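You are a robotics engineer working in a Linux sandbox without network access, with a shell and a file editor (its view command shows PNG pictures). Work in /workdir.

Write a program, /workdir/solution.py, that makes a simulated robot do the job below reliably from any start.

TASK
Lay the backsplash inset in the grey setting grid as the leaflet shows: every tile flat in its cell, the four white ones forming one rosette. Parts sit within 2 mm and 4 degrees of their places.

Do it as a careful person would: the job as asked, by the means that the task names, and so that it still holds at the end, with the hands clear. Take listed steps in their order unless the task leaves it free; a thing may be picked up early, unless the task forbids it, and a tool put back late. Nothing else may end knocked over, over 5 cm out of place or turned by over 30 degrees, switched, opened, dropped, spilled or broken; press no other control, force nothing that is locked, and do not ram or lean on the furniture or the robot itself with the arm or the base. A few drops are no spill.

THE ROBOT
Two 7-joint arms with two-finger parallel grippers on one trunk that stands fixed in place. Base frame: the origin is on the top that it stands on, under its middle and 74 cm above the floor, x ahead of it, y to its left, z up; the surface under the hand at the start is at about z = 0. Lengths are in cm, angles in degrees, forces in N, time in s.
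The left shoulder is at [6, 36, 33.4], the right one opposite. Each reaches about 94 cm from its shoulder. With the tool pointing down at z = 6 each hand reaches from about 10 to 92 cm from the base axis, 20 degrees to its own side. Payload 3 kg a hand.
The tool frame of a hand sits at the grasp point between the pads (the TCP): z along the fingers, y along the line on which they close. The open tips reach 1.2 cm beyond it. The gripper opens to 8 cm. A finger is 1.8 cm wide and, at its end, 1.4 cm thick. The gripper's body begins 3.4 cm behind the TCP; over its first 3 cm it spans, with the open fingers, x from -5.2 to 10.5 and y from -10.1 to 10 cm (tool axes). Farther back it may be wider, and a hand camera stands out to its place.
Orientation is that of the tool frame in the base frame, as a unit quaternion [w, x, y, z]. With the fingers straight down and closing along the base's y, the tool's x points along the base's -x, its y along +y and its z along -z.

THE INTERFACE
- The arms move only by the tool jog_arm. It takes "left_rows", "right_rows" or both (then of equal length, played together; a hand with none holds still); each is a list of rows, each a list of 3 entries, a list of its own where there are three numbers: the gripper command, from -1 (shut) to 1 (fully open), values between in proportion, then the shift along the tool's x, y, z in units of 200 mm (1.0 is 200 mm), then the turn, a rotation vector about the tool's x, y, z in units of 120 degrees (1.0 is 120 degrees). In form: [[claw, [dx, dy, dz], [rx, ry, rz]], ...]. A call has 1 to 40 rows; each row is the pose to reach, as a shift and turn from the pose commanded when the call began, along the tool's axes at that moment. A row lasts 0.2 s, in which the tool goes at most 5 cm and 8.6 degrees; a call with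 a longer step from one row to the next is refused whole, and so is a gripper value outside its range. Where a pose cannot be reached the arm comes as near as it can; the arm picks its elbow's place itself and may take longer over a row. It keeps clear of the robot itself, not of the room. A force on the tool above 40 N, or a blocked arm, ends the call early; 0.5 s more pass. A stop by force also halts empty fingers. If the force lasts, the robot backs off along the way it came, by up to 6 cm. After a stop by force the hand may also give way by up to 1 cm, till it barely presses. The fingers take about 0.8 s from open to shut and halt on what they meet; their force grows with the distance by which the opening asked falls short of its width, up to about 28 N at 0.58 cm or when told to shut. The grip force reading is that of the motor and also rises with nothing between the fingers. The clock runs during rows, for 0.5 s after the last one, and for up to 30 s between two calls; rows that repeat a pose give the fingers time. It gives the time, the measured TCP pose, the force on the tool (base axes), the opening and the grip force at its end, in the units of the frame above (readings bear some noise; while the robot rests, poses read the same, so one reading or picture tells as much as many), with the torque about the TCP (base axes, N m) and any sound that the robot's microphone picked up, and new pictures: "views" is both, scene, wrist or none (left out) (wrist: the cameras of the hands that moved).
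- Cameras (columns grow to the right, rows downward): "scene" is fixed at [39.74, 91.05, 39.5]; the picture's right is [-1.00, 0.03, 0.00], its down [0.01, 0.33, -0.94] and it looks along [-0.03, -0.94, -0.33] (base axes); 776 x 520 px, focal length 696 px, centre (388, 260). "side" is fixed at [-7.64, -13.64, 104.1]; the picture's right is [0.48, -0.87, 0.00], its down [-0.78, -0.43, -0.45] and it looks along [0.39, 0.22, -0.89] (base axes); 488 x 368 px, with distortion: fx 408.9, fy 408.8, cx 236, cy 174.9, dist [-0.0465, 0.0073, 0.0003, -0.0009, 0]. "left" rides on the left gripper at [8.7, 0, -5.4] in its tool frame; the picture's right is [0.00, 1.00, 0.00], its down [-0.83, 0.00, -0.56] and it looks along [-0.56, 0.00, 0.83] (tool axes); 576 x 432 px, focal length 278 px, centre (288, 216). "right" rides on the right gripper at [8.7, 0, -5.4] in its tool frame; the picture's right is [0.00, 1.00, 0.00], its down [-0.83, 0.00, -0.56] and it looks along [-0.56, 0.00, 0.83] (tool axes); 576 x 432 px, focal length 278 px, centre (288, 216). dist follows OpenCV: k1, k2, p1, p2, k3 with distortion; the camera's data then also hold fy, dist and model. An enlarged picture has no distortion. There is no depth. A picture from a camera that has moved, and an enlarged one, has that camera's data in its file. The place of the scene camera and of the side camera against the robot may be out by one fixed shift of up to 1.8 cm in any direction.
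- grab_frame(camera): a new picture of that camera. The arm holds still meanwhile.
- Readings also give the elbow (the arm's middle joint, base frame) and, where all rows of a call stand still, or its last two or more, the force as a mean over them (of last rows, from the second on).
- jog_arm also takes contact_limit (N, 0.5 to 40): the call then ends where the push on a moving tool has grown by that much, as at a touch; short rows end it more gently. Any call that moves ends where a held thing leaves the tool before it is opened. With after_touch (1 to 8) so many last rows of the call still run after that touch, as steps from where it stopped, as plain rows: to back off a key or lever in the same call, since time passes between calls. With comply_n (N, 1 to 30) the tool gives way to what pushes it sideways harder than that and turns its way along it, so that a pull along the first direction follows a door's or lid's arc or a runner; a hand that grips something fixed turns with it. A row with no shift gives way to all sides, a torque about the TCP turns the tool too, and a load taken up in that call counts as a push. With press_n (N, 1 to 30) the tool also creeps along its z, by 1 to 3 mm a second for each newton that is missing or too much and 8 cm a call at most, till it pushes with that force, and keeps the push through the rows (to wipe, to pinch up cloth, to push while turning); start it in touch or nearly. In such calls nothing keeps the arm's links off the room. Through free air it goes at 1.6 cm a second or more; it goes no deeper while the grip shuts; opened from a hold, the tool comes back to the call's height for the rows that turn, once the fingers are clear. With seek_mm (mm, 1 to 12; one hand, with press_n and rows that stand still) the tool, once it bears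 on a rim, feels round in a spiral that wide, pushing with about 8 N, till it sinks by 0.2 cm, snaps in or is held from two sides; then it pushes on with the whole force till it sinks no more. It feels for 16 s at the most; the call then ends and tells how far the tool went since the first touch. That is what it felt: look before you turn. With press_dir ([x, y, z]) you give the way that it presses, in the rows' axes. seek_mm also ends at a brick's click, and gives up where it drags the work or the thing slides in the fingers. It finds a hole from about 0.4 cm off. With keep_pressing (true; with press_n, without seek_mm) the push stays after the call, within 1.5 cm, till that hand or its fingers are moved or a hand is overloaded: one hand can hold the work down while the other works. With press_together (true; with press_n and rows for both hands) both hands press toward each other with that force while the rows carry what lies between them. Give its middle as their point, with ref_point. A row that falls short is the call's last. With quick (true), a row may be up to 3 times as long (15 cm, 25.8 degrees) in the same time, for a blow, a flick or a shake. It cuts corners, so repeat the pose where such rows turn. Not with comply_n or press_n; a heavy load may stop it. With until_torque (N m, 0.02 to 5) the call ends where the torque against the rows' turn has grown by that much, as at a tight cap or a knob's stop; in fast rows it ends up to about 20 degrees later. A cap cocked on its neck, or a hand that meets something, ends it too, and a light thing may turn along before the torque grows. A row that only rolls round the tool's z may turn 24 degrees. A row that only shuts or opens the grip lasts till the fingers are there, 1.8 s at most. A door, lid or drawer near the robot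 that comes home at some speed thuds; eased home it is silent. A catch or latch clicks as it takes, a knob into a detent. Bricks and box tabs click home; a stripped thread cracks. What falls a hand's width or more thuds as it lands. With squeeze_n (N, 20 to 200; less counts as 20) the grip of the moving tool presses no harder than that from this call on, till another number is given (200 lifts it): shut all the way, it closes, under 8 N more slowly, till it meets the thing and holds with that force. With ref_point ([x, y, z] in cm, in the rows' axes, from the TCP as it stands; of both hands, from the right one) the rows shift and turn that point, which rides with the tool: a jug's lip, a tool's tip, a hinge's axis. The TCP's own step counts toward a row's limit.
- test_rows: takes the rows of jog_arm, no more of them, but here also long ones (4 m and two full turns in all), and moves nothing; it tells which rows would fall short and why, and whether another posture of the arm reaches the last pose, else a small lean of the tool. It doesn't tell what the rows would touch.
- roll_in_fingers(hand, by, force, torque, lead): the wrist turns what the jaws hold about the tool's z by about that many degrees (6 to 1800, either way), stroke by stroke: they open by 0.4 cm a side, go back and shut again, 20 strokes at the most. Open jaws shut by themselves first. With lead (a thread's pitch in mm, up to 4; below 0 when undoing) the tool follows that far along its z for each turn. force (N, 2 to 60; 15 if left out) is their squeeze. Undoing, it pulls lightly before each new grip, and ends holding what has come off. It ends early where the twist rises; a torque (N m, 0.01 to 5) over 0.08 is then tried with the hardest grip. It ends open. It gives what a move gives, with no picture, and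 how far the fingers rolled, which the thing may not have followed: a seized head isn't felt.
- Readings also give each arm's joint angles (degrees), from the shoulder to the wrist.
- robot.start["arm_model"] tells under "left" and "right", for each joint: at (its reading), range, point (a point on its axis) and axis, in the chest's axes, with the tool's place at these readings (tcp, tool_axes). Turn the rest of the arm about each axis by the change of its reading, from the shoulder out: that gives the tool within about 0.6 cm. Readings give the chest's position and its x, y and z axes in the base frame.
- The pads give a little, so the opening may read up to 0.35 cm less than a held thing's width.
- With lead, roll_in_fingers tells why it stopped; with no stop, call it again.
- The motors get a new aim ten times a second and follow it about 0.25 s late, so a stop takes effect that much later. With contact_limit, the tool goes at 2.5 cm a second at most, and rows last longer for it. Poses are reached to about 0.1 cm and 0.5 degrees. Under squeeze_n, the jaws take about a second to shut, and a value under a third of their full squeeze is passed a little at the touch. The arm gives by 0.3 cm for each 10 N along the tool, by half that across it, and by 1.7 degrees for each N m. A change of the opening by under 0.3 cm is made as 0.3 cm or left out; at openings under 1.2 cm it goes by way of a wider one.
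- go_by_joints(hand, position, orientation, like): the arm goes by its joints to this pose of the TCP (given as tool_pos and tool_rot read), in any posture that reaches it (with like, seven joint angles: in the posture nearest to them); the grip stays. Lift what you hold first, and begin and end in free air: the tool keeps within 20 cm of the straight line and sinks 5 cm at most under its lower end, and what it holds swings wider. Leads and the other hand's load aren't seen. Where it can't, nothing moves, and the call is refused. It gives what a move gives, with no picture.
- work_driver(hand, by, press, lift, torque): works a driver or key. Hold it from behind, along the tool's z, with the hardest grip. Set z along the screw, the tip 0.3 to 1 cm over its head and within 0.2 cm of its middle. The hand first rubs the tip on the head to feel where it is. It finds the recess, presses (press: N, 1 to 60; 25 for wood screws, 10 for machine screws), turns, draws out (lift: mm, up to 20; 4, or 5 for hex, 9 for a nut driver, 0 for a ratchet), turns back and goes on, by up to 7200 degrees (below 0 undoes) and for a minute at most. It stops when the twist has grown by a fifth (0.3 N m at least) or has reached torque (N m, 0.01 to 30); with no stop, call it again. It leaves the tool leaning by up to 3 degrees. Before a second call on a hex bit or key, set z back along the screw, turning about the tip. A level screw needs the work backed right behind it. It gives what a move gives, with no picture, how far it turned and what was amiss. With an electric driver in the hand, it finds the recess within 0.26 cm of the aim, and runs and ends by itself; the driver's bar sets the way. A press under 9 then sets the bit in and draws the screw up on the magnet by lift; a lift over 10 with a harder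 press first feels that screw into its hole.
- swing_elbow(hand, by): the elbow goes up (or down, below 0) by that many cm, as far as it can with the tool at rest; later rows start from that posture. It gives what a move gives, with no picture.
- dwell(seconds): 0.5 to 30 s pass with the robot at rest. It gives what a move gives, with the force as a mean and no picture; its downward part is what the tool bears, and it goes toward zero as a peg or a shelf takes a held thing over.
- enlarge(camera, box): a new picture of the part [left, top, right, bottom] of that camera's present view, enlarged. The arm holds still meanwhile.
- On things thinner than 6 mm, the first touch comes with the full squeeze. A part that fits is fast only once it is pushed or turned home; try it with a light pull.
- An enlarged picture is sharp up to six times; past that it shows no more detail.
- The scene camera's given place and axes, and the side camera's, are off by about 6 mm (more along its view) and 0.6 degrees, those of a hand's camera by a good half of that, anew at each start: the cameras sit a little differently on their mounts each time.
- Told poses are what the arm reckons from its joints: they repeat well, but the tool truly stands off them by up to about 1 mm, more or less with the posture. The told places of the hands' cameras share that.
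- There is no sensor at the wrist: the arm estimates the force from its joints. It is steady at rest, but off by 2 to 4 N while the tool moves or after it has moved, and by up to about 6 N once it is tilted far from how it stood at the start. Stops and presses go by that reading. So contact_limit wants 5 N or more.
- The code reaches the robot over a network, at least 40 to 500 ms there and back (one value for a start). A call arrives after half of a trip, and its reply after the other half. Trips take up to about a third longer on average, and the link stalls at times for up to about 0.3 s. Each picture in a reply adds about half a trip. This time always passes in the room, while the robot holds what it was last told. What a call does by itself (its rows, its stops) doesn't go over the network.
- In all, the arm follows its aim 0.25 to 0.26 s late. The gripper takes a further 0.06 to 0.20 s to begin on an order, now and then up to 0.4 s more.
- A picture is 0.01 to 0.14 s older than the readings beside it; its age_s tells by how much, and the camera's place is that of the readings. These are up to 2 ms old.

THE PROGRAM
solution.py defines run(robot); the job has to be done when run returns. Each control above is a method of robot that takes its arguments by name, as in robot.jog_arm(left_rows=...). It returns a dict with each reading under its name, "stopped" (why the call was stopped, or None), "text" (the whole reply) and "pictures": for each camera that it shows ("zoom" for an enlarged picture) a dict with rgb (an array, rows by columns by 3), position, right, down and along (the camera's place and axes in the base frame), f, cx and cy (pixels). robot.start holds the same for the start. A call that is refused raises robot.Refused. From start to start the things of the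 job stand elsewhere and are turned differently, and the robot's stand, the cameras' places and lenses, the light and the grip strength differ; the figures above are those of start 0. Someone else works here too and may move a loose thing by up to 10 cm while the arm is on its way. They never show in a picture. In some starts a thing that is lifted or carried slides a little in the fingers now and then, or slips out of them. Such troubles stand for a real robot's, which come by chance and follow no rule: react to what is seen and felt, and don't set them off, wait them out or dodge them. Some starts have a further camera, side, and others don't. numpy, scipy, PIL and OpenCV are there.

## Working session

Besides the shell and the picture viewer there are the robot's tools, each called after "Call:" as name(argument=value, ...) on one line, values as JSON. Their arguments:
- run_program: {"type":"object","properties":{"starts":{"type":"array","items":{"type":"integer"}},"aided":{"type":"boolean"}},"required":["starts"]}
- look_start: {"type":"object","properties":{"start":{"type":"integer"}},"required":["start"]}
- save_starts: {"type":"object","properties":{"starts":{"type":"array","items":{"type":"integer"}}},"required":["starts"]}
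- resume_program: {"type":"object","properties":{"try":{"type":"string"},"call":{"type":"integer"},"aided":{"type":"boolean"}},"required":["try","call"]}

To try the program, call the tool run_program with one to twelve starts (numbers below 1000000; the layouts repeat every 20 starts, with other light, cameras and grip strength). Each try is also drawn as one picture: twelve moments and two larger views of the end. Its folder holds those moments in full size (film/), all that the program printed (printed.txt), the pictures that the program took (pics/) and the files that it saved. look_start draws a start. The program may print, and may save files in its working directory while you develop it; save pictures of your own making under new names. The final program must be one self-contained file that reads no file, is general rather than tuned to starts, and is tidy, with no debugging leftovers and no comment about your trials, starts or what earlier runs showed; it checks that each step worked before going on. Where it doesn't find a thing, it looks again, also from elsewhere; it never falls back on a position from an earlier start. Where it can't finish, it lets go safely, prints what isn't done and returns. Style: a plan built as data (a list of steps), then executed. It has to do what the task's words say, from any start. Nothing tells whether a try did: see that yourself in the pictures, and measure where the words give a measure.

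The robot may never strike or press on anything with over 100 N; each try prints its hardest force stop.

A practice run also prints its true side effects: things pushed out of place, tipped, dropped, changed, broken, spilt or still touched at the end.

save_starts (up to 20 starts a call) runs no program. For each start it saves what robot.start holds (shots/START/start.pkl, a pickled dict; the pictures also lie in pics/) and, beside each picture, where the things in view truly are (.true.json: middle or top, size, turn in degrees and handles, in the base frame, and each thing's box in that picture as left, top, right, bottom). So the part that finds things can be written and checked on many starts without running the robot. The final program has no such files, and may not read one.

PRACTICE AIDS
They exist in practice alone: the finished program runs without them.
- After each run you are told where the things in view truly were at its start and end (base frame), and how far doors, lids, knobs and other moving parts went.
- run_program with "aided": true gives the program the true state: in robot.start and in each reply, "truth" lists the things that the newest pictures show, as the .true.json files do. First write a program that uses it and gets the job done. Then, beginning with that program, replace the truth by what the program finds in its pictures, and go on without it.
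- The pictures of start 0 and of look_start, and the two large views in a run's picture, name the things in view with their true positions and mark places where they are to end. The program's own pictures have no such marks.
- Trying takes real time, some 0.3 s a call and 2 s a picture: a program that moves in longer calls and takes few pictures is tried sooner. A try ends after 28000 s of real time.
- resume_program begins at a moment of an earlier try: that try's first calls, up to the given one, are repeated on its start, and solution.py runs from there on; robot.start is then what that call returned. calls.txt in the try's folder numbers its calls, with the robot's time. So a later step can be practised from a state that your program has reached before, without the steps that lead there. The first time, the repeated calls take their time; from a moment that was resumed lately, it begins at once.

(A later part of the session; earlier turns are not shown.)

```bash
cd /workdir && cat src/e_arm.py src/f_table.py
```

```text
# ---------------------------------------------------------------- one arm

def wrist_twist(hand, tool):
    """How far this pose turns the wrist from the middle of its range."""
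    middle = heading(tool[:2, 3] - BASE[hand]) - 45 * SIDE[hand]
    return wrap(tool_yaw(tool) - middle)


def between(hand, start, end, step):
    """Poses on the straight way from start to end, turning the way round that the wrist allows."""
    swing = wrap(heading(end[:2, 3] - BASE[hand]) - heading(start[:2, 3] - BASE[hand]))
    spin = wrist_twist(hand, end) - wrist_twist(hand, start) + swing
    if abs(wrap(spin)) < 20:
        spin = wrap(spin)
    lean = Rotation.from_matrix(start[:3, :3].T @ turn("z", -spin) @ end[:3, :3]).as_rotvec()
    shift = end[:3, 3] - start[:3, 3]
    angle = abs(spin) + np.degrees(np.linalg.norm(lean))
    count = int(np.ceil(max(np.linalg.norm(shift) / step - 1e-6, angle / min(2.5 * step + 1, 8), 1)))
    return [pose(start[:3, 3] + shift * k,
                 turn("z", spin * k) @ start[:3, :3] @ Rotation.from_rotvec(lean * k).as_matrix())
            for k in np.arange(1, count + 1) / count]


class Arm:
    """One arm with its gripper and camera."""

    def __init__(self, robot, hand):
        self.robot, self.hand = robot, hand
        self.reading = robot.start
        self.aim = self.tool
        self.grip = 8.0
        self.mount = np.zeros(6)
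        self.grid = None

    def read(self, name):
        return self.reading[f"{self.hand}_{name}"]

    @property
    def tool(self):
        return pose(self.read("tool_pos"), Rotation.from_quat(np.roll(self.read("tool_rot"), -1)).as_matrix())

    @property
    def cramped(self):
        """Whether the shoulder has swung over, which brings the elbow in toward the other arm."""
        return self.read("joint angles")[1] < 0

    def path(self, goals, step=4.0):
        goals = [self.aim] + list(goals)
        return [p for start, end in zip(goals, goals[1:]) for p in between(self.hand, start, end, step)]

    def rows(self, poses):
        rows, last = [], np.zeros(3)
        for move in [inverse(self.aim) @ p for p in poses]:
            short = Rotation.from_matrix(move[:3, :3]).as_rotvec(degrees=True)
            long = short * (1 - 360 / max(np.linalg.norm(short), 1e-9))
            last = long if np.linalg.norm(last) > 90 and long @ last > 0 else short
            rows.append([self.grip / 4 - 1, (move[:3, 3] / 20).tolist(), (last / 120).tolist()])
        return {f"{self.hand}_rows": rows}

    def reaches(self, goals):
        """Whether the arm can follow the straight ways through these poses."""
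        poses = self.path(goals)
        keep = np.unique(np.round(np.linspace(len(poses) - 1, 0, 40)).astype(int))
        try:
            return "fall short" not in self.robot.test_rows(**self.rows([poses[i] for i in keep]))["text"]
        except self.robot.Refused:
            return False

    def play(self, poses, **options):
        """Send the poses as rows.  Returns why the arm stopped early, if it did."""
        for first in range(0, len(poses), 40):
            chunk = poses[first:first + 40]
            self.reading = self.robot.jog_arm(**self.rows(chunk), **options)
            if self.reading["stopped"]:
                self.aim = pose(self.tool[:3, 3], min([self.aim] + chunk, key=lambda p: np.linalg.norm(
                    p[:3, 3] - self.tool[:3, 3]) + 0.1 * angle_between(p, self.tool))[:3, :3])
                return self.reading["stopped"]
            self.aim = chunk[-1]
        return None

    def move(self, *goals, step=4.0):
        """Go through free air, and make sure that the tool has arrived."""
        for _ in range(2):
            stopped = self.play(self.path(goals, step))
            if stopped:
                raise Trouble(f"the {self.hand} arm stopped: {stopped}")
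            if np.linalg.norm(self.tool[:3, 3] - self.aim[:3, 3]) < 0.22 and angle_between(self.tool, self.aim) < 0.8:
                return
            self.aim, goals = self.tool, goals[-1:]
        raise Trouble(f"the {self.hand} arm fell short of its aim")

    def assume(self, goal, posture):
        """Go to a pose high over the table, if possible in the posture nearest to these joint angles."""
        orientation = np.roll(Rotation.from_matrix(goal[:3, :3]).as_quat(), 1)
        with suppress(self.robot.Refused):
            self.reading = self.robot.go_by_joints(hand=self.hand, position=goal[:3, 3].tolist(),
                                                   orientation=orientation.tolist(), like=list(posture))
            self.aim = self.tool if self.reading["stopped"] else goal
        self.move(goal)

    def feel(self, goal, limit=7, step=0.3):
        """Creep toward the goal.  Returns whether the tool met something on the way."""
        start, way = self.aim[:3, 3], goal[:3, 3] - self.aim[:3, 3]
        stopped = self.play(self.path([goal], step), contact_limit=limit)
        if stopped and "line" in stopped:
            self.aim[:3, 3] = start + way * ((self.aim[:3, 3] - start) @ way) / max(way @ way, 1e-6)
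        return bool(stopped)

    def settle(self, goal, step=0.2):
        """Creep on to the goal, making up for what the arm missed its last aim by."""
        miss = self.tool[:3, 3] - self.aim[:3, 3]
        twist = wrap(tool_yaw(self.tool) - tool_yaw(self.aim))
        return self.feel(pose(goal[:3, 3] - miss, turn("z", -twist) @ goal[:3, :3]), step=step)

    def drag(self, goals, force=6):
        """Slide level through the goals while pressing down lightly, and lift off."""
        way = self.path([raised(goal, self.aim[2, 3]) for goal in goals for _ in range(2)], 0.12)
        self.play([self.aim] * 2 + way + way[-1:], press_n=force)
        self.aim = raised(self.aim, self.tool[2, 3])
        self.play(self.path([shifted(self.aim, (0, 0, 1.5))], 1))
        self.aim = raised(self.aim, self.tool[2, 3])

    def set_grip(self, opening):
        self.grip = opening
        self.play([self.aim] * 3)

    def look(self):
        self.play([self.aim], views="wrist")
        return View(self.reading["pictures"][self.hand], self.tool[:3, 3], self.read("opening"), self.mount)

# ---------------------------------------------------------------- what stands on the table

# Heights near which a part may come to lie: on the table, on its way up the frame, on laid tiles.
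LEVELS = (0, 1.2, 2.4)


@lru_cache(maxsize=None)
def finger_points(opening):
    return np.concatenate([box_points(low, high, 0.5) for low, high in finger_boxes(opening)])


BODY_POINTS = np.concatenate([box_points(low, high, 1.7) for low, high in (
    ((-2.2, -10.1, -6), (2.2, 10.1, -3.4)), ((-3.1, -10, -10.4), (3.1, 10, -6)),
    ((-5.3, -1.7, -8.5), (-2.7, 1.7, -5)), ((7.5, -2.2, -7), (9.4, 2.2, -3.4)),
    ((9.4, -2.2, -8), (10.6, 2.2, -4.9)), ((-4.5, -4.5, -22), (4.5, 4.5, -18)))])


def box_gap(points, frame, low, high):
    local = (points - frame[:3, 3]) @ frame[:3, :3]
    return np.linalg.norm(np.maximum(np.maximum(low - local, local - high), 0), axis=1).min(initial=99)


def part_gap(points, part):
    high = np.multiply(part.size, (0.5, 0.5, 1))
    return box_gap(points, part.frame, high * (-1, -1, 0), high)


def base_gap(points, base):
    """Room to an arm's foot: it is round in front and has a flange at each side, and over it the arm spreads out."""
    normals = arc(1, 0, 100, 11)
    local = np.c_[points[:, 0] - base[0], np.abs(points[:, 1] - base[1])]
    level = (local @ normals.T - np.maximum(normals @ BASE_FLANGE, BASE_RADIUS)).max(1)
    return (level - 0.4 * np.maximum(points[:, 2] - BASE_TOP, 0)).min()


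def covers(frame, size, points):
    """Which points lie over or under a rectangle of this size."""
    local = (points[:, :2] - frame[:2, 3]) @ turn("z", yaw_of(frame))[:2, :2]
    return np.all(2 * np.abs(local) < size, 1)


def arm_span(hand, tool):
    """The distance from the shoulder to the wrist."""
    flange = tool[:3, 3] - 21 * tool[:3, 2] - np.r_[BASE[hand], SHOULDER_Z]
    outward = flange - tool[:3, 2] * (flange @ tool[:3, 2])
    return np.linalg.norm(flange - 8.8 * outward / np.linalg.norm(outward))


def within_reach(hand, tool, slack=0.0):
    return 23.5 - slack < arm_span(hand, tool) < 70 + slack and abs(wrist_twist(hand, tool)) < 152 + 3 * slack


def strain(hand, tool):
    """A cost for poses near the end of the arm's reach or of the wrist's range."""
    return 0.4 * max(abs(arm_span(hand, tool) - 48) - 18, 0) + (abs(wrist_twist(hand, tool)) / 125) ** 4


class Table:
    """The grid, the leaflet and the parts as last seen, and how much room they leave."""

    def __init__(self):
        self.grid = self.leaflet = None
        self.parts = []

    def loose(self, kind=None):
        return [part for part in self.parts if not part.laid and kind in (None, part.kind)]

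    def missing(self, kind):
        return 4 - sum(part.kind == kind for part in self.parts)

    @property
    def strays(self):
        """The parts that have gone astray, the uppermost first."""
        return sorted((part for part in self.parts if part.astray), key=lambda part: -part.frame[2, 3])

    @property
    def complete(self):
        return not any(map(self.missing, SIZE))

    def filled(self, cell):
        return any(part.laid and apart(part.frame, cell) < 1 for part in self.parts)

    def update(self, views, centre, half, strays=False):
        """Find the loose parts in this patch of the table anew, and if asked also those that have gone astray."""
        def in_sight(points):
            return np.all(np.abs(points[:, :2] - centre) < half) and np.any(
                [view.shows(view.project(points)) for view in views], 0).all()

        def still_there(part):
            frame, share = fit_part(part, views, FLAT)
            if share > 0.5 and apart(frame, part.frame) < 0.4:
                part.frame = frame
                return True
            return False

        def accept(least):
            for merit, part in sorted(sightings, key=lambda sighting: -sighting[0]):
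                if merit > least and self.missing(part.kind) and self.has_room(part) and (
                        not part.astray or in_sight(part.points(1.5))):
                    self.parts.append(part)

        self.parts = [part for part in self.parts if part.laid or not in_sight(part.points(1.5))
                      or not part.astray and still_there(part)]
        sightings = [sighting for kind in SIZE if self.missing(kind)
                     for sighting in self.face_up(kind, views, centre, half, LEVELS if strays else LEVELS[:1])]
        if strays:
            accept(1.4)
            sightings += [sighting for kind in SIZE if self.missing(kind) and kind != "trim"
                          for sighting in self.toppled(kind, views, centre, half)]
        accept(1.0 if strays else 0.7)

    def face_up(self, kind, views, centre, half, levels):
        """What the pictures show that may be a part of this kind lying face up: merit and part."""
        known, sure = [part for part in self.parts if part.kind == kind], []
        for level in levels:
            for score, rough in spot_parts(Part(kind, pose((0, 0, level))), views, centre, half, known):
                if any(apart(rough.frame, frame) < 1.2 for frame in sure):
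                    continue
                if level == 0:
                    frame, share = fit_part(rough, views, FLAT)
                    if share > 0.3:
                        yield score + share + 0.15, Part(kind, frame)
                    if share > 0.8:
                        sure.append(frame)
                        continue
                for guess in (rough.frame, self.resting(rough)) if len(levels) > 1 and score > 0.53 else ():
                    frame, share = fit_part(rough.at(guess), views, ASKEW, (0.8, 0.5, 0.25, 0.12))
                    part = Part(kind, frame)
                    if share > 0.45 and part.astray:
                        afloat = self.low_gap(part.points(0.5)) > 0.5
                        yield score + share - 0.4 * afloat, part

    def toppled(self, kind, views, centre, half):
        """What the pictures show that may be a tile of this kind on its edge or face down: merit and part."""
        for rolled, level in itertools.product((90, 180), (0, FLOOR_Z, RIB_Z)):
            model = Part(kind, pose((0, 0, level)), rolled=rolled)
            for score, rough in spot_parts(model, views, centre, half, self.parts):
                if (level > 0) == (self.heights(rough.frame[None, :3, 3])[0] > 0):
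                    frame, share = fit_part(rough, views, ASKEW if level else FLAT, (0.3, 0.2, 0.12))
                    yield score + share - 0.25, rough.at(frame)

    def has_room(self, new):
        """Whether a part can really be where it seems to be."""
        length, width, height = new.size
        core = apply(new.frame, block_points((length - 0.6, width - 0.6, 0), 0.5) + (0, 0, 0.7 * height))
        twins = [part for part in self.parts if part.kind == new.kind
                 and covers(part.frame, np.add(part.size[:2], 0.6), core).mean() > 0.85
                 and abs(wrap(yaw_of(part.frame) - yaw_of(new.frame), PERIOD[new.kind])) < 12]
        return not twins and self.gap(core) > 0 and self.borders(core) > -4

    def heights(self, points):
        """How high the things under these points reach."""
        tops = [FRAME_Z * covers(self.grid, 2 * FRAME_HALF, points), RIB_Z * covers(self.grid, 2 * RIBS[2], points)]
        tops += [(part.frame[2, 3] + part.size[2]) * covers(part.frame, part.size[:2], points) for part in self.parts]
        return np.max(tops, 0)

    def resting(self, part):
        """The pose in which a part would come to rest if it were let down where it is."""
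        foot = block_points((*part.size[:2], 0), 0.4)
        ground = self.heights(apply(part.frame, foot))
        along, across, z = linprog((0, 0, 1), -(foot + (0, 0, 1)), -ground, bounds=[(-0.5, 0.5)] * 2 + [(0, None)]).x
        return raised(part.frame, z) @ nudge((0, 0, 0, *np.degrees(np.arctan([across, -along])), 0))

    def borders(self, points):
        """How far these points lie inside the part of the table that belongs to this job."""
        return min(TABLE_EDGE - 1 - points[:, 1].max(), points[:, 1].min() - NEXT_JOB[0][1], points[:, 0].min() - 4)

    def scenery_gap(self, points):
        """Room to the leaflet and to the next job's things, less a margin."""
        x, y, z = points.T
        ahead, aside, _ = apply(inverse(self.leaflet), points).T
        slope = np.radians(LEAFLET_SLOPE)
        leaflet = np.max([z * np.cos(slope) - ahead * np.sin(slope), np.abs(aside) - LEAFLET_WIDTH / 2, z - 28], 0)
        next_job = [np.max([y - right, near - x, z - top], 0).min() for near, right, top in NEXT_JOB]
        return min(leaflet.min() - 0.4, *next_job)

    def low_gap(self, points, ignore=()):
        """Room to the grid and to the parts."""
        points = points[points[:, 2] < 6]
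        if not len(points):
            return 3.0
        gaps = [box_gap(points, self.grid, np.array([-half, -half, 0]), np.array([half, half, top]))
                for half, top in ((FRAME_HALF, FRAME_Z), (RIBS[2] + 0.2, RIB_Z))]
        middle = points[:, :2].mean(0)
        spread = np.linalg.norm(points[:, :2] - middle, axis=1).max() + 3
        gaps += [part_gap(points, part) for part in self.parts if part not in ignore
                 and np.linalg.norm(part.frame[:2, 3] - middle) < spread + part.size[0]]
        return min(*gaps, 3.0)

    def gap(self, points, ignore=()):
        """Room round a part at these points."""
        feet = [base_gap(points, base) for base in BASE.values()]
        post = np.linalg.norm(points[:, :2], axis=1).min() - POST_RADIUS
        return min(*feet, post, self.scenery_gap(points), self.low_gap(points, ignore))

    def hand_gap(self, tool, opening, ignore=()):
        """Room round the hand, which has to keep further off the robot's own feet."""
        body, fingers = apply(tool, BODY_POINTS), apply(tool, finger_points(round(opening, 1)))
        points = np.concatenate([body, fingers])
        feet = [np.linalg.norm(points[:, :2] - base, axis=1).min() - BASE_KEEP_OFF for base in BASE.values()]
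        room = min(*feet, np.linalg.norm(points[:, :2], axis=1).min() - POST_KEEP_OFF, self.scenery_gap(points))
        if room < 0 or points[:, 2].min() < 0.1:
            return min(room, points[:, 2].min() - 0.1)
        return min(room + 0.2, self.low_gap(fingers, ignore), self.low_gap(body, ignore) - 0.3)
```

```bash
cd /workdir && cat src/g_plan.py
```

```text
# ---------------------------------------------------------------- ways to move a part

@dataclass(eq=False)
class Grasp:
    """A hand on a part; hold is the tool's pose in the part's frame."""
    hand: str
    part: Part
    hold: np.ndarray
    width: float
    opening: float
    cost: float
    seen_well: bool = False

    @property
    def tool(self):
        return self.part.frame @ self.hold

    def fits(self, opening):
        """Whether the fingers read as they should when they hold the part."""
        return abs(opening + 0.12 - self.width) < 0.15

    def above(self, height):
        return self.part.frame @ pose((0, 0, height)) @ self.hold

    @property
    def load(self):
        """Points of the held part in the tool frame."""
        return apply(inverse(self.hold), block_points(self.part.size, 1.2))


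@dataclass
class Push:
    hand: str
    rake: Grasp
    start: np.ndarray
    finish: np.ndarray
    result: np.ndarray


def holds(part, purpose):
    """Ways to hold a part to lay it, to rake with it, to turn it over or to shift it: hold, width and cost."""
    length, width, top = part.size
    for yaw in {"trim": (0, 180)}.get(part.kind, (90, 270) if purpose == "turn" else (0, 90, 180, 270)):
        along, across = (length, width) if yaw % 180 == 0 else (width, length)
        if purpose == "lay":
            ways = [(0, 0, 0.6 if part.kind == "trim" else 0.5)]
        elif purpose == "rake":
            ways = [(-4.8, 0, 0.3), (-4.8, -15, 0.2), (4.8, 0, 0.3), (4.8, 15, 0.2), (4.8, 30, 0.2)]
        elif purpose == "turn" and part.rolled == 180:
            ways = [(-0.3, 48, 0.18)]
        elif purpose == "turn":
            ways = [(0, tilt, top - depth) for tilt in (0, -12) for depth in (1.6, 1.1)]
        else:
            offsets = np.linspace(-1, 1, 2 * int(np.ceil(along / 3)) + 1) * (along / 2 - 0.5)
            ways = [(offset, tilt, 0.22 if tilt else 0.4) for offset in offsets for tilt in (0, -18, 18, -26, 48)]
            ways += [(0, 0, height) for height in {0.62, 0.72, max(top - 0.9, 0.62)} if part.astray]
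        for offset, tilt, height in ways:
            tips = direction(yaw) * offset + (0, 0, height + 0.92 * abs(np.sin(np.radians(tilt))))
            hold = pose(tips, tool_axes(yaw, tilt)) @ pose((0, 0, -TIP))
            yield hold, across, 5 * abs(offset) / along + abs(tilt) / 10 + 10 * max(height / top - 0.5, 0)


def grasps(table, part, purpose, ignore=()):
    """The grasps that there is room for."""
    for hold, width, cost in holds(part, purpose):
        tool = part.frame @ hold
        hands = [hand for hand in SIDE if within_reach(hand, tool)]
        for spare in (1.3, 0.6) if hands else ():
            gap = table.hand_gap(tool, width + spare, (part, *ignore))
            if gap > 0.14:
                tight = 3 * max(0.7 - gap, 0) + 3 * (spare < 1)
                yield from (Grasp(hand, part, hold, width, width + spare, cost + tight + strain(hand, tool))
                            for hand in hands)
                break


def releases(table, grasp, cell):
    """Where the held part can be let go over its cell, as low as the fingers allow: cost and pose."""
    def fits(drop):
        return table.hand_gap(shifted(frame @ grasp.hold, (0, 0, drop)), grasp.width + LET_GO, [grasp.part]) > 0.1

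    kind, found = grasp.part.kind, []
    for spin, lean in itertools.product(range(0, 360, PERIOD[kind]), range(-12, 13, 3) if kind == "trim" else [0]):
        frame = cell @ pose(rotation=turn("z", spin) @ turn("x", lean))
        low, high = 0.05, 1.3
        if within_reach(grasp.hand, frame @ grasp.hold) and fits(high):
            while high - low > 0.03:
                low, high = (low, (low + high) / 2) if fits((low + high) / 2) else ((low + high) / 2, high)
            cost = 8 * high + 0.7 * abs(lean) + strain(grasp.hand, frame @ grasp.hold)
            found.append((cost, shifted(frame, (0, 0, high))))
    return sorted(found, key=lambda release: release[0])


def can_lay(table, part, cell, ignore=()):
    return any(releases(table, grasp, cell) for grasp in grasps(table, part, "lay", ignore))


def turnovers(table, part, ignore=()):
    """Ways to give a toppled tile a quarter turn: a grasp, and how the tile leans on the table when it is let go."""
    most = 84 if part.kind == "rosette" else 78
    for grasp in grasps(table, part, "turn", ignore):
        for roll in (48,) if part.rolled == 90 else (most, -most):
            lean = pose(rotation=turn("x", roll))
            corners = apply(lean, block_points(part.size))
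            lean = shifted(lean, (0, -corners[:, 1].mean(), -corners[:, 2].min()))
            if apply(lean @ grasp.hold, BODY_POINTS)[:, 2].min() > 0.2:
                yield grasp, lean


def tippings(table, hand, trim, frame, side):
    """Ways for slanted fingertips to come down on this edge of a trim that lies on its side, and draw it over."""
    for tilt in (24, -24):
        way = [frame @ pose((0, side * across, z), tool_axes(90 * side * np.sign(tilt), tilt)) @ pose((0, 0, -TIP))
               for across, z in ((1, 2.6), (1, 1.3), (1.1, 1.0), (1.6, 0.88), (2.6, 0.65), (3.2, 2.6))]
        if all(within_reach(hand, tool) and table.hand_gap(tool, 0, [trim]) > 0.1 for tool in way):
            yield way


def free_spots(table, grasp, lean=np.eye(4), room=1.2):
    """Poses on the bare table in which the held part can be set down, the nearest to where it lay first."""
    part, near = grasp.part, grasp.part.frame
    spots = [flat_pose(x, y, 0, yaw) for x in range(15, 47, 2) for y in range(-30, 35, 3) for yaw in range(0, 360, 45)]
    spots = sorted((spot for spot in spots if min(np.linalg.norm(spot[:2, 3] - base) for base in BASE.values()) > 20),
                   key=lambda spot: apart(spot, near) + 0.03 * abs(wrap(yaw_of(spot) - yaw_of(near))))
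    for spot in [flat_pose(*near[:2, 3], 0, yaw_of(near))] + spots:
        points, tool = apply(spot @ lean, block_points(part.size, 1.2)), spot @ lean @ grasp.hold
        if within_reach(grasp.hand, tool) and table.borders(points) > 0.5 and table.gap(points, [part]) > room \
                and table.hand_gap(tool, grasp.width + LET_GO, [part]) > 0.3:
            yield spot @ lean


def blades(rake):
    """Tool poses with which the shut fingers, or a held trim, push along x from the origin; with a cost."""
    if rake is None:
        for yaw, tilt in itertools.product(range(0, 360, 90), (0, -15, 15)):
            tool = pose(rotation=tool_axes(yaw, tilt))
            points = apply(tool, finger_points(0))
            low = points[points[:, 2] < points[:, 2].min() + 0.9]
            shift = (-low[:, 0].max(), -low[:, 1].mean(), 0.3 - low[:, 2].min())
            yield shifted(tool, shift), 2 * (yaw % 180 > 0) + abs(tilt) / 15
        return
    length, width, _ = SIZE["trim"]
    end_on = pose(rotation=turn("z", 180 * (rake.hold[0, 3] > 0))) @ rake.hold
    for side, pitch, roll, overlap in itertools.product((1, -1), (4, 8), (0, -12, 12), (3.2, 2.2, 1.4, 0.9)):
        frame = pose(rotation=turn("z", 90 * side) @ turn("y", pitch) @ turn("x", roll))
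        tip = apply(frame, (length / 2, 0, 0))
        shift = (-width / 2, side * overlap, 0.25 + width / 2 * abs(np.sin(np.radians(roll)))) - tip
        yield shifted(frame, shift) @ end_on, 0.1 * pitch + 0.15 * abs(roll) - 1.5 * overlap + rake.cost


def slides(table, part, purpose):
    """Straight slides to where a part can be taken for this purpose: cost, heading and end.

    Glaze has so little grip that a part goes square to whatever pushes it, and turns to lie flush with it.
    """
    points = part.points(1.2)
    others = [other for other in table.loose() if other is not part]
    room = min(table.gap(points, [part] + others), table.borders(points), 0.6) - 0.1
    for angle in range(0, 360, 5):
        twist = wrap(angle - yaw_of(part.frame), 90)
        crowding, good = 0, 0
        for length in np.arange(1.0, 21.0) if part.kind != "trim" or abs(twist) < 6 else ():
            moved = points + length * direction(angle)
            if min(table.gap(moved, [part] + others), table.borders(moved)) < room:
                break
            crowding += any(part_gap(moved, other) < 0.2 for other in others if apart(other.frame, part.frame) < 27)
            end = flat_pose(*(part.frame[:3, 3] + length * direction(angle)), yaw_of(part.frame) + twist)
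            good = good + 1 if any(grasps(table, part.at(end), purpose, [part])) else 0
            if good == 3:
                yield 0.3 * length + 3 * crowding + abs(twist) / 25, angle, end
                break


def pushes(table, part, rakes):
    """Strokes that slide a part to where it can be taken, the best first; a rake of None is the shut fingers."""
    def room(tool):
        if not rake:
            return table.hand_gap(tool, 0, [part])
        ignore = [part, rake.part]
        return min(table.hand_gap(tool, rake.width, ignore), table.gap(apply(tool, rake.load), ignore))

    ways = list(slides(table, part, "lay")) or list(slides(table, part, "shift"))
    options = [(cost + extra, rake, blade, facing, end)
               for rake in rakes for blade, extra in blades(rake) for cost, facing, end in ways]
    options.sort(key=lambda option: option[0])
    corners = part.points() - part.frame[:3, 3]
    for margin, (_, rake, blade, facing, end) in itertools.product((0.55, 0.15), options):
        start = flat_pose(*part.frame[:3, 3], facing) @ pose(((corners @ direction(facing)).min() - 0.6, 0, 0)) @ blade
        behind = (block_points(part.size) @ end[:3, :3].T @ direction(facing)).min()
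        finish = flat_pose(*end[:3, 3], facing) @ pose((behind, 0, 0)) @ blade
        for hand in [rake.hand] if rake else SIDE:
            if within_reach(hand, start) and within_reach(hand, finish) and all(
                    room(tool) > margin for tool in [start] + between(hand, start, finish, 1.5)):
                yield Push(hand, rake, start, finish, end)


def routes(table, hand, start, goal, opening, grasp):
    """Ways through free air from start to goal, each a list of poses, the lowest and shortest first."""
    def hover(tool, height):
        lowest = apply(tool, np.concatenate([BODY_POINTS, finger_points(0), load]))[:, 2].min()
        return shifted(tool, (0, 0, max(height - lowest, 0)))

    def clear(tool):
        return within_reach(hand, tool, 2.5) and table.hand_gap(tool, opening, ignore) > 0 and (
            not grasp or table.gap(apply(tool, load), ignore) > 0.1)

    load, ignore = (grasp.load, [grasp.part]) if grasp else (np.zeros((0, 3)), [])
    for height in (CARRY_Z, 10, 20):
        first, last = hover(start, height), hover(goal, height)
        hubs = [hover(pose((*HUB, min(first[2, 3], last[2, 3])), tool[:3, :3]), height) for tool in (first, last)]
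        easy = hover(pose(hubs[0][:3, 3], tool_axes()), height)
        for via in ([], hubs[:1], hubs[1:], hubs, [easy]):
            way = [first, *via, last]
            if all(clear(tool) for a, b in zip(way, way[1:]) for tool in between(hand, a, b, 2.5)):
                yield way + [goal]


def eye_pose(eye, yaw, tilt):
    """The tool's pose that puts the camera at this point."""
    return pose(eye, tool_axes(yaw, tilt)) @ pose(-CAMERA_AT)


def viewpoints(hand, now, point, distance, slant):
    """Poses that show a point from this distance, at about this slant from above; the handiest first."""
    options = []
    for actual, yaw in itertools.product((0, 18, 35, 50), range(0, 360, 30)):
        eye = point + distance * (turn("z", yaw) @ turn("y", -actual))[:, 2]
        tool = eye_pose(eye, yaw, max(19 - actual, 0))
        if within_reach(hand, tool):
            twist = abs(wrist_twist(hand, tool) - wrist_twist(hand, now))
            options.append((abs(actual - slant) / 5 + twist / 60 + strain(hand, tool), tool))
    return [tool for _, tool in sorted(options, key=lambda option: option[0])]
```

```bash
cd /workdir && sed -n 1,300p src/h_job.py
```

```text
# ---------------------------------------------------------------- the job

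# Camera places (for the right hand; the left one's are mirrored), with the hand's yaw and tilt.
OVERVIEWS = (((32, 3, 34), 0, 28), ((24, 3, 36), 0, 0))
SIDE_VIEWS = (((36, 26, 36), 0, 12), ((30, 22, 32), 0, 34), ((24, 12, 28), -50, 34))
# The hand's yaw, and how far behind and above the grid's middle the camera is.
GRID_VIEWS = ((0, 10, 13), (90, 10, 13), (180, 7, 19))
# Distance and slant of the looks round a point.
CLOSE_VIEWS = ((28, 0), (23, 35), (23, 35), (19, 18))
WHOLE_TABLE = (np.array((30, 1)), np.array((29, 43)))
PATCHES = ((38, 22), (22, 22), (22, -20), (38, -20))
# How a part is eased to and fro over its cell.
WIGGLE = ((0, 0), (0.35, 0), (-0.35, 0), (0, 0), (0, 0.22), (0, -0.22), (0, 0))
# The cells in the order of the leaflet: kind and quarter.
PLACES = tuple(itertools.product(SIZE, range(4)))
ROUNDS = 20


class Job:
    """The work at the table.  The actions that the plan calls return whether their step is done."""

    def __init__(self, robot):
        self.robot = robot
        self.arms = {hand: Arm(robot, hand) for hand in SIDE}
        self.arm = None
        self.table = Table()
        self.held = None
        self.seen = []
        self.tried = []

    def carry_out(self, step):
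        """Work at a step till it is done, putting things right after each trouble."""
        upset = False
        for _ in range(ROUNDS):
            try:
                if upset:
                    self.recover()
                upset = False
                if step.action(self, *step.arguments):
                    return True
            except (Trouble, self.robot.Refused) as trouble:
                print(f"While trying to {step.name}: {trouble}.")
                upset = True
        return False

    def recover(self):
        """Get the hand free, and see how things lie where it was."""
        if self.arm:
            point = self.arm.tool[:3, 3]
            self.free_hand()
            if self.table.parts:
                self.look_round(point)

    def free_hand(self):
        arm = self.arm
        arm.play([arm.aim] * 3)
        if self.held and arm.read("opening") < 0.5:
            self.table.parts.remove(self.held.part)
            self.held = None
        if self.held:
            self.set_aside()
        else:
            if arm.grip == 0 and arm.read("opening") > 0.5:
                arm.set_grip(min(arm.read("opening") + LET_GO, 8))
            inward = direction(heading(HUB - arm.aim[:2, 3]))
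            goals = [shifted(arm.aim, inward * length + (0, 0, 4)) for length in (0, 3, 8)]
            arm.move(next((goal for goal in goals if arm.reaches([goal])), arm.aim), step=2)

    # Getting about.

    def raise_hands(self):
        for hand, arm in self.arms.items():
            up = shifted(arm.aim, (-2, 0, 6))
            arm.move(up, raised(up, max(up[2, 3], 38)), parking(hand))
            arm.assume(parking(hand), PARKED)
        return True

    def park(self):
        """Take the working hand away, empty."""
        if self.held:
            self.free_hand()
        if self.arm:
            self.travel(standby(self.arm.hand), 8.0)
            self.arm.assume(parking(self.arm.hand), PARKED)
            self.arm = None
        return True

    def hands(self):
        """Both hands, the working one first."""
        return sorted(SIDE, key=lambda hand: self.arms[hand] is not self.arm)

    def use(self, hand):
        """Make this hand the working one, in a good posture and with the other out of its way."""
        if self.arm is not self.arms[hand]:
            self.park()
            self.arm = self.arms[hand]
            self.arm.assume(standby(hand), WORKING)
        elif self.arm.cramped:
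            self.travel(standby(hand), 8.0)
            self.arm.assume(standby(hand), WORKING)

    def way_to(self, goal, opening, then=()):
        """A way to the goal that is clear, and that the arm can follow on through the further poses."""
        ways = routes(self.table, self.arm.hand, self.arm.aim, goal, opening, self.held)
        return next((way for way in itertools.islice(ways, 3) if self.arm.reaches(way + list(then))), None)

    def travel(self, goal, opening=None):
        way = self.way_to(goal, self.held.width if self.held else opening)
        if not way:
            raise Trouble(f"the {self.arm.hand} arm has no free way to {goal[:3, 3].round()}")
        if not self.held:
            self.arm.grip = opening
        self.arm.move(*way, step=3 if self.held else 4)

    def travel_to_any(self, goals, opening):
        """Go to the first of these poses that the empty hand can get to.  Returns whether there was one."""
        for goal in goals:
            way = self.way_to(goal, opening)
            if way:
                self.arm.grip = opening
                self.arm.move(*way)
                return True
        return False

    # Looking.

    def look_from(self, places):
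        side = -SIDE[self.arm.hand]
        views = []
        for (x, y, z), yaw, tilt in places:
            self.arm.grip = 8.0
            self.arm.move(eye_pose((x, y * side, z), yaw * side, tilt))
            views.append(self.arm.look())
        return views

    def close_views(self, point):
        """More and more views of a point from different sides, with the other hand if this one gets too few."""
        views = []
        for hand in self.hands():
            self.use(hand)
            for distance, slant in CLOSE_VIEWS:
                tools = [tool for tool in viewpoints(hand, self.arm.aim, np.r_[point[:2], 1], distance, slant)
                         if all(np.linalg.norm(apply(tool, CAMERA_AT) - view.eye) > 0.55 * distance for view in views)]
                if self.travel_to_any(tools[:14], 8.0):
                    views.append(self.arm.look())
                    if len(views) > 1:
                        yield views
            if len(views) > 2:
                return

    def get_bearings(self, hand):
        """Find the grid and the leaflet, and set this hand's camera right by the grid's ribs."""
        self.use(hand)
        arm, table = self.arm, self.table
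        views = self.look_from(OVERVIEWS + SIDE_VIEWS)
        for view in views:
            grid = spot_grid(view)
            if grid is not None:
                grid, arm.mount, share = calibrate([view], grid, np.zeros(6))
                if share > 0.5:
                    break
        else:
            raise Trouble("the setting grid is not to be seen")
        for view in views:
            view.remount(arm.mount)
        table.grid, table.leaflet = grid, spot_leaflet(self.seen + views, grid)
        close = []
        for yaw, behind, above in GRID_VIEWS:
            yaw *= -SIDE[hand]
            self.travel(eye_pose(grid[:3, 3] - behind * direction(yaw) + (0, 0, above), yaw, 0), 8.0)
            close.append(arm.look())
        arm.grid, arm.mount, share = calibrate(views + close, grid, arm.mount)
        if share < 0.6:
            return False
        self.seen += views[:1] + views[2:]
        table.grid, table.leaflet = arm.grid, spot_leaflet(self.seen, arm.grid)
        return True

    def take_stock(self):
        """Find all loose parts; look closer for any that is missing, and feel whether it lies on one of its kind."""
        if not self.seen:
            for hand in self.hands():
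                self.use(hand)
                self.travel(pose((32, 0, 30), tool_axes()), 8.0)
                self.seen += self.look_from(OVERVIEWS[:1] + SIDE_VIEWS)
        views, self.seen = self.seen, []
        self.table.parts = [part for part in self.table.parts if part.laid or part.astray]
        self.table.update(views, *WHOLE_TABLE)
        for point in (self.table.grid[:2, 3], *PATCHES):
            if self.table.complete or self.search(np.array(point)):
                break
        for part in self.table.parts:
            if part.laid and self.table.missing(part.kind):
                self.confirm(part, part.frame)
        return True

    def search(self, point):
        """Find the parts near this point anew.  Returns whether all parts are known."""
        for views in self.close_views(point):
            self.table.update(views, point[:2], 21, strays=True)
            if self.table.complete and (len(views) > 2 or not self.table.strays):
                break
        return self.table.complete

    def look_round(self, point):
        if not self.search(point):
            self.take_stock()

    # Handling.

    def aim_at(self, grasp):
        """Check from just above that the part still lies there, and get its pose exactly."""
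        part, seen = grasp.part, grasp.part.frame
        frame, share = fit_part(part, [self.arm.look()], FLAT)
        if apart(frame, seen) > 0.7 or angle_between(frame, seen) > 8 or share < (0.15 if part.astray else 0.35):
            raise Trouble(f"the {part.kind} part is not where it was seen")
        part.frame = frame
        if apart(frame, seen) > 0.25 and self.table.hand_gap(grasp.tool, grasp.opening, [part]) < 0.02:
            raise Trouble(f"there is no room to take the {part.kind} part")

    def pick(self, grasp, measure=False):
        """Take a part and lift it.  One that does not lie on the table is taken as deep as the fingers can go."""
        arm, part = self.arm, grasp.part
        self.tried.append(grasp.tool)
        self.travel(grasp.above(5), grasp.opening)
        self.aim_at(grasp)
        arm.move(grasp.above(2.2), step=2)
        if part.frame[2, 3] > 0.3:
            deeper = np.clip(apply(grasp.hold, (0, 0, TIP))[2] - 0.4, 0, 0.25)
            if arm.settle(grasp.above(-deeper), 0.3):
                arm.play([shifted(arm.aim, (0, 0, 0.15))])
            grasp.hold = inverse(part.frame) @ arm.aim
        elif arm.settle(grasp.tool, 0.3):
            raise Trouble(f"the fingers met something on the way to the {part.kind} part")
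        arm.set_grip(0)
        righting = self.stand_up if part.kind == "trim" and 1.44 < arm.read("opening") < 1.7 else None
        if not grasp.fits(arm.read("opening")) and not righting:
            raise Trouble(f"the fingers closed to {arm.read('opening')} cm on the {part.kind} part")
        self.held = grasp
        if measure and not righting:
            view = arm.look()
            measure_hold(grasp, view)
            if part.kind == "trim" and foot_up(part.at(view.tool @ inverse(grasp.hold)), view):
                righting = self.tip_over
        arm.move(shifted(arm.aim, (0, 0, 2)), step=1)
        if righting:
            righting(grasp)
            raise Trouble("a trim had toppled")

    def carry(self, frame):
        """Bring the held part to just over this pose."""
        self.travel(raised(frame, max(CARRY_Z, frame[2, 3] + 1.5)) @ self.held.hold)

    def put(self, frame):
        """Let the held part down to this pose, or till it touches, and let go."""
        arm, grasp = self.arm, self.held
        goal = frame @ grasp.hold
        if not arm.feel(shifted(goal, (0, 0, 1.1)), step=0.5) and not arm.settle(shifted(goal, (0, 0, 0.55))):
            arm.settle(goal)
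        grasp.part.frame, self.held = frame, None
        arm.set_grip(min(max(grasp.width, arm.read("opening")) + LET_GO, 8))
        arm.move(shifted(arm.aim, (0, 0, 2)), step=1)

    def set_down(self, spots):
        """Set the held part down in the first of these poses that the arm can bring it to."""
        grasp = self.held
        spot = next((spot for spot in itertools.islice(spots, 30) if self.way_to(spot @ grasp.hold, grasp.width)), None)
        if spot is None:
            raise Trouble("there is no free place to set the part down")
        self.carry(spot)
        self.put(shifted(spot, (0, 0, 0.1)))
        grasp.part.frame = spot

    def set_aside(self):
        """Set down whatever is held, on a free place near where it came from."""
        if self.held:
            self.set_down(free_spots(self.table, self.held))

    def sound(self, tools, lowest):
        """Let the shut fingers down from the first of these poses that they get to.  Returns the tool's height."""
        arm = self.arm
        if not self.travel_to_any(tools, 0):
            raise Trouble(f"the {arm.hand} arm has no free way to {tools[0][:3, 3].round()}")
        if not arm.settle(shifted(arm.aim, (0, 0, -0.5))):
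            arm.feel(raised(arm.aim, lowest), 6, 0.1)
        return arm.tool[2, 3]

    def can_move(self, grasp, frame):
        """Whether the arm can go and take this grasp, and carry the part on to the frame."""
        goal = frame @ grasp.hold
        carry = next(routes(self.table, grasp.hand, grasp.tool, goal, grasp.width, grasp), None)
        if not carry:
            return False
        self.use(grasp.hand)
        return bool(self.way_to(grasp.above(5), grasp.opening, [grasp.tool] + carry))

    def tries(self, frame):
        """How often this pose has been tried."""
        return sum(apart(frame, tried) < 1 and angle_between(frame, tried) < 10 for tried in self.tried)
```

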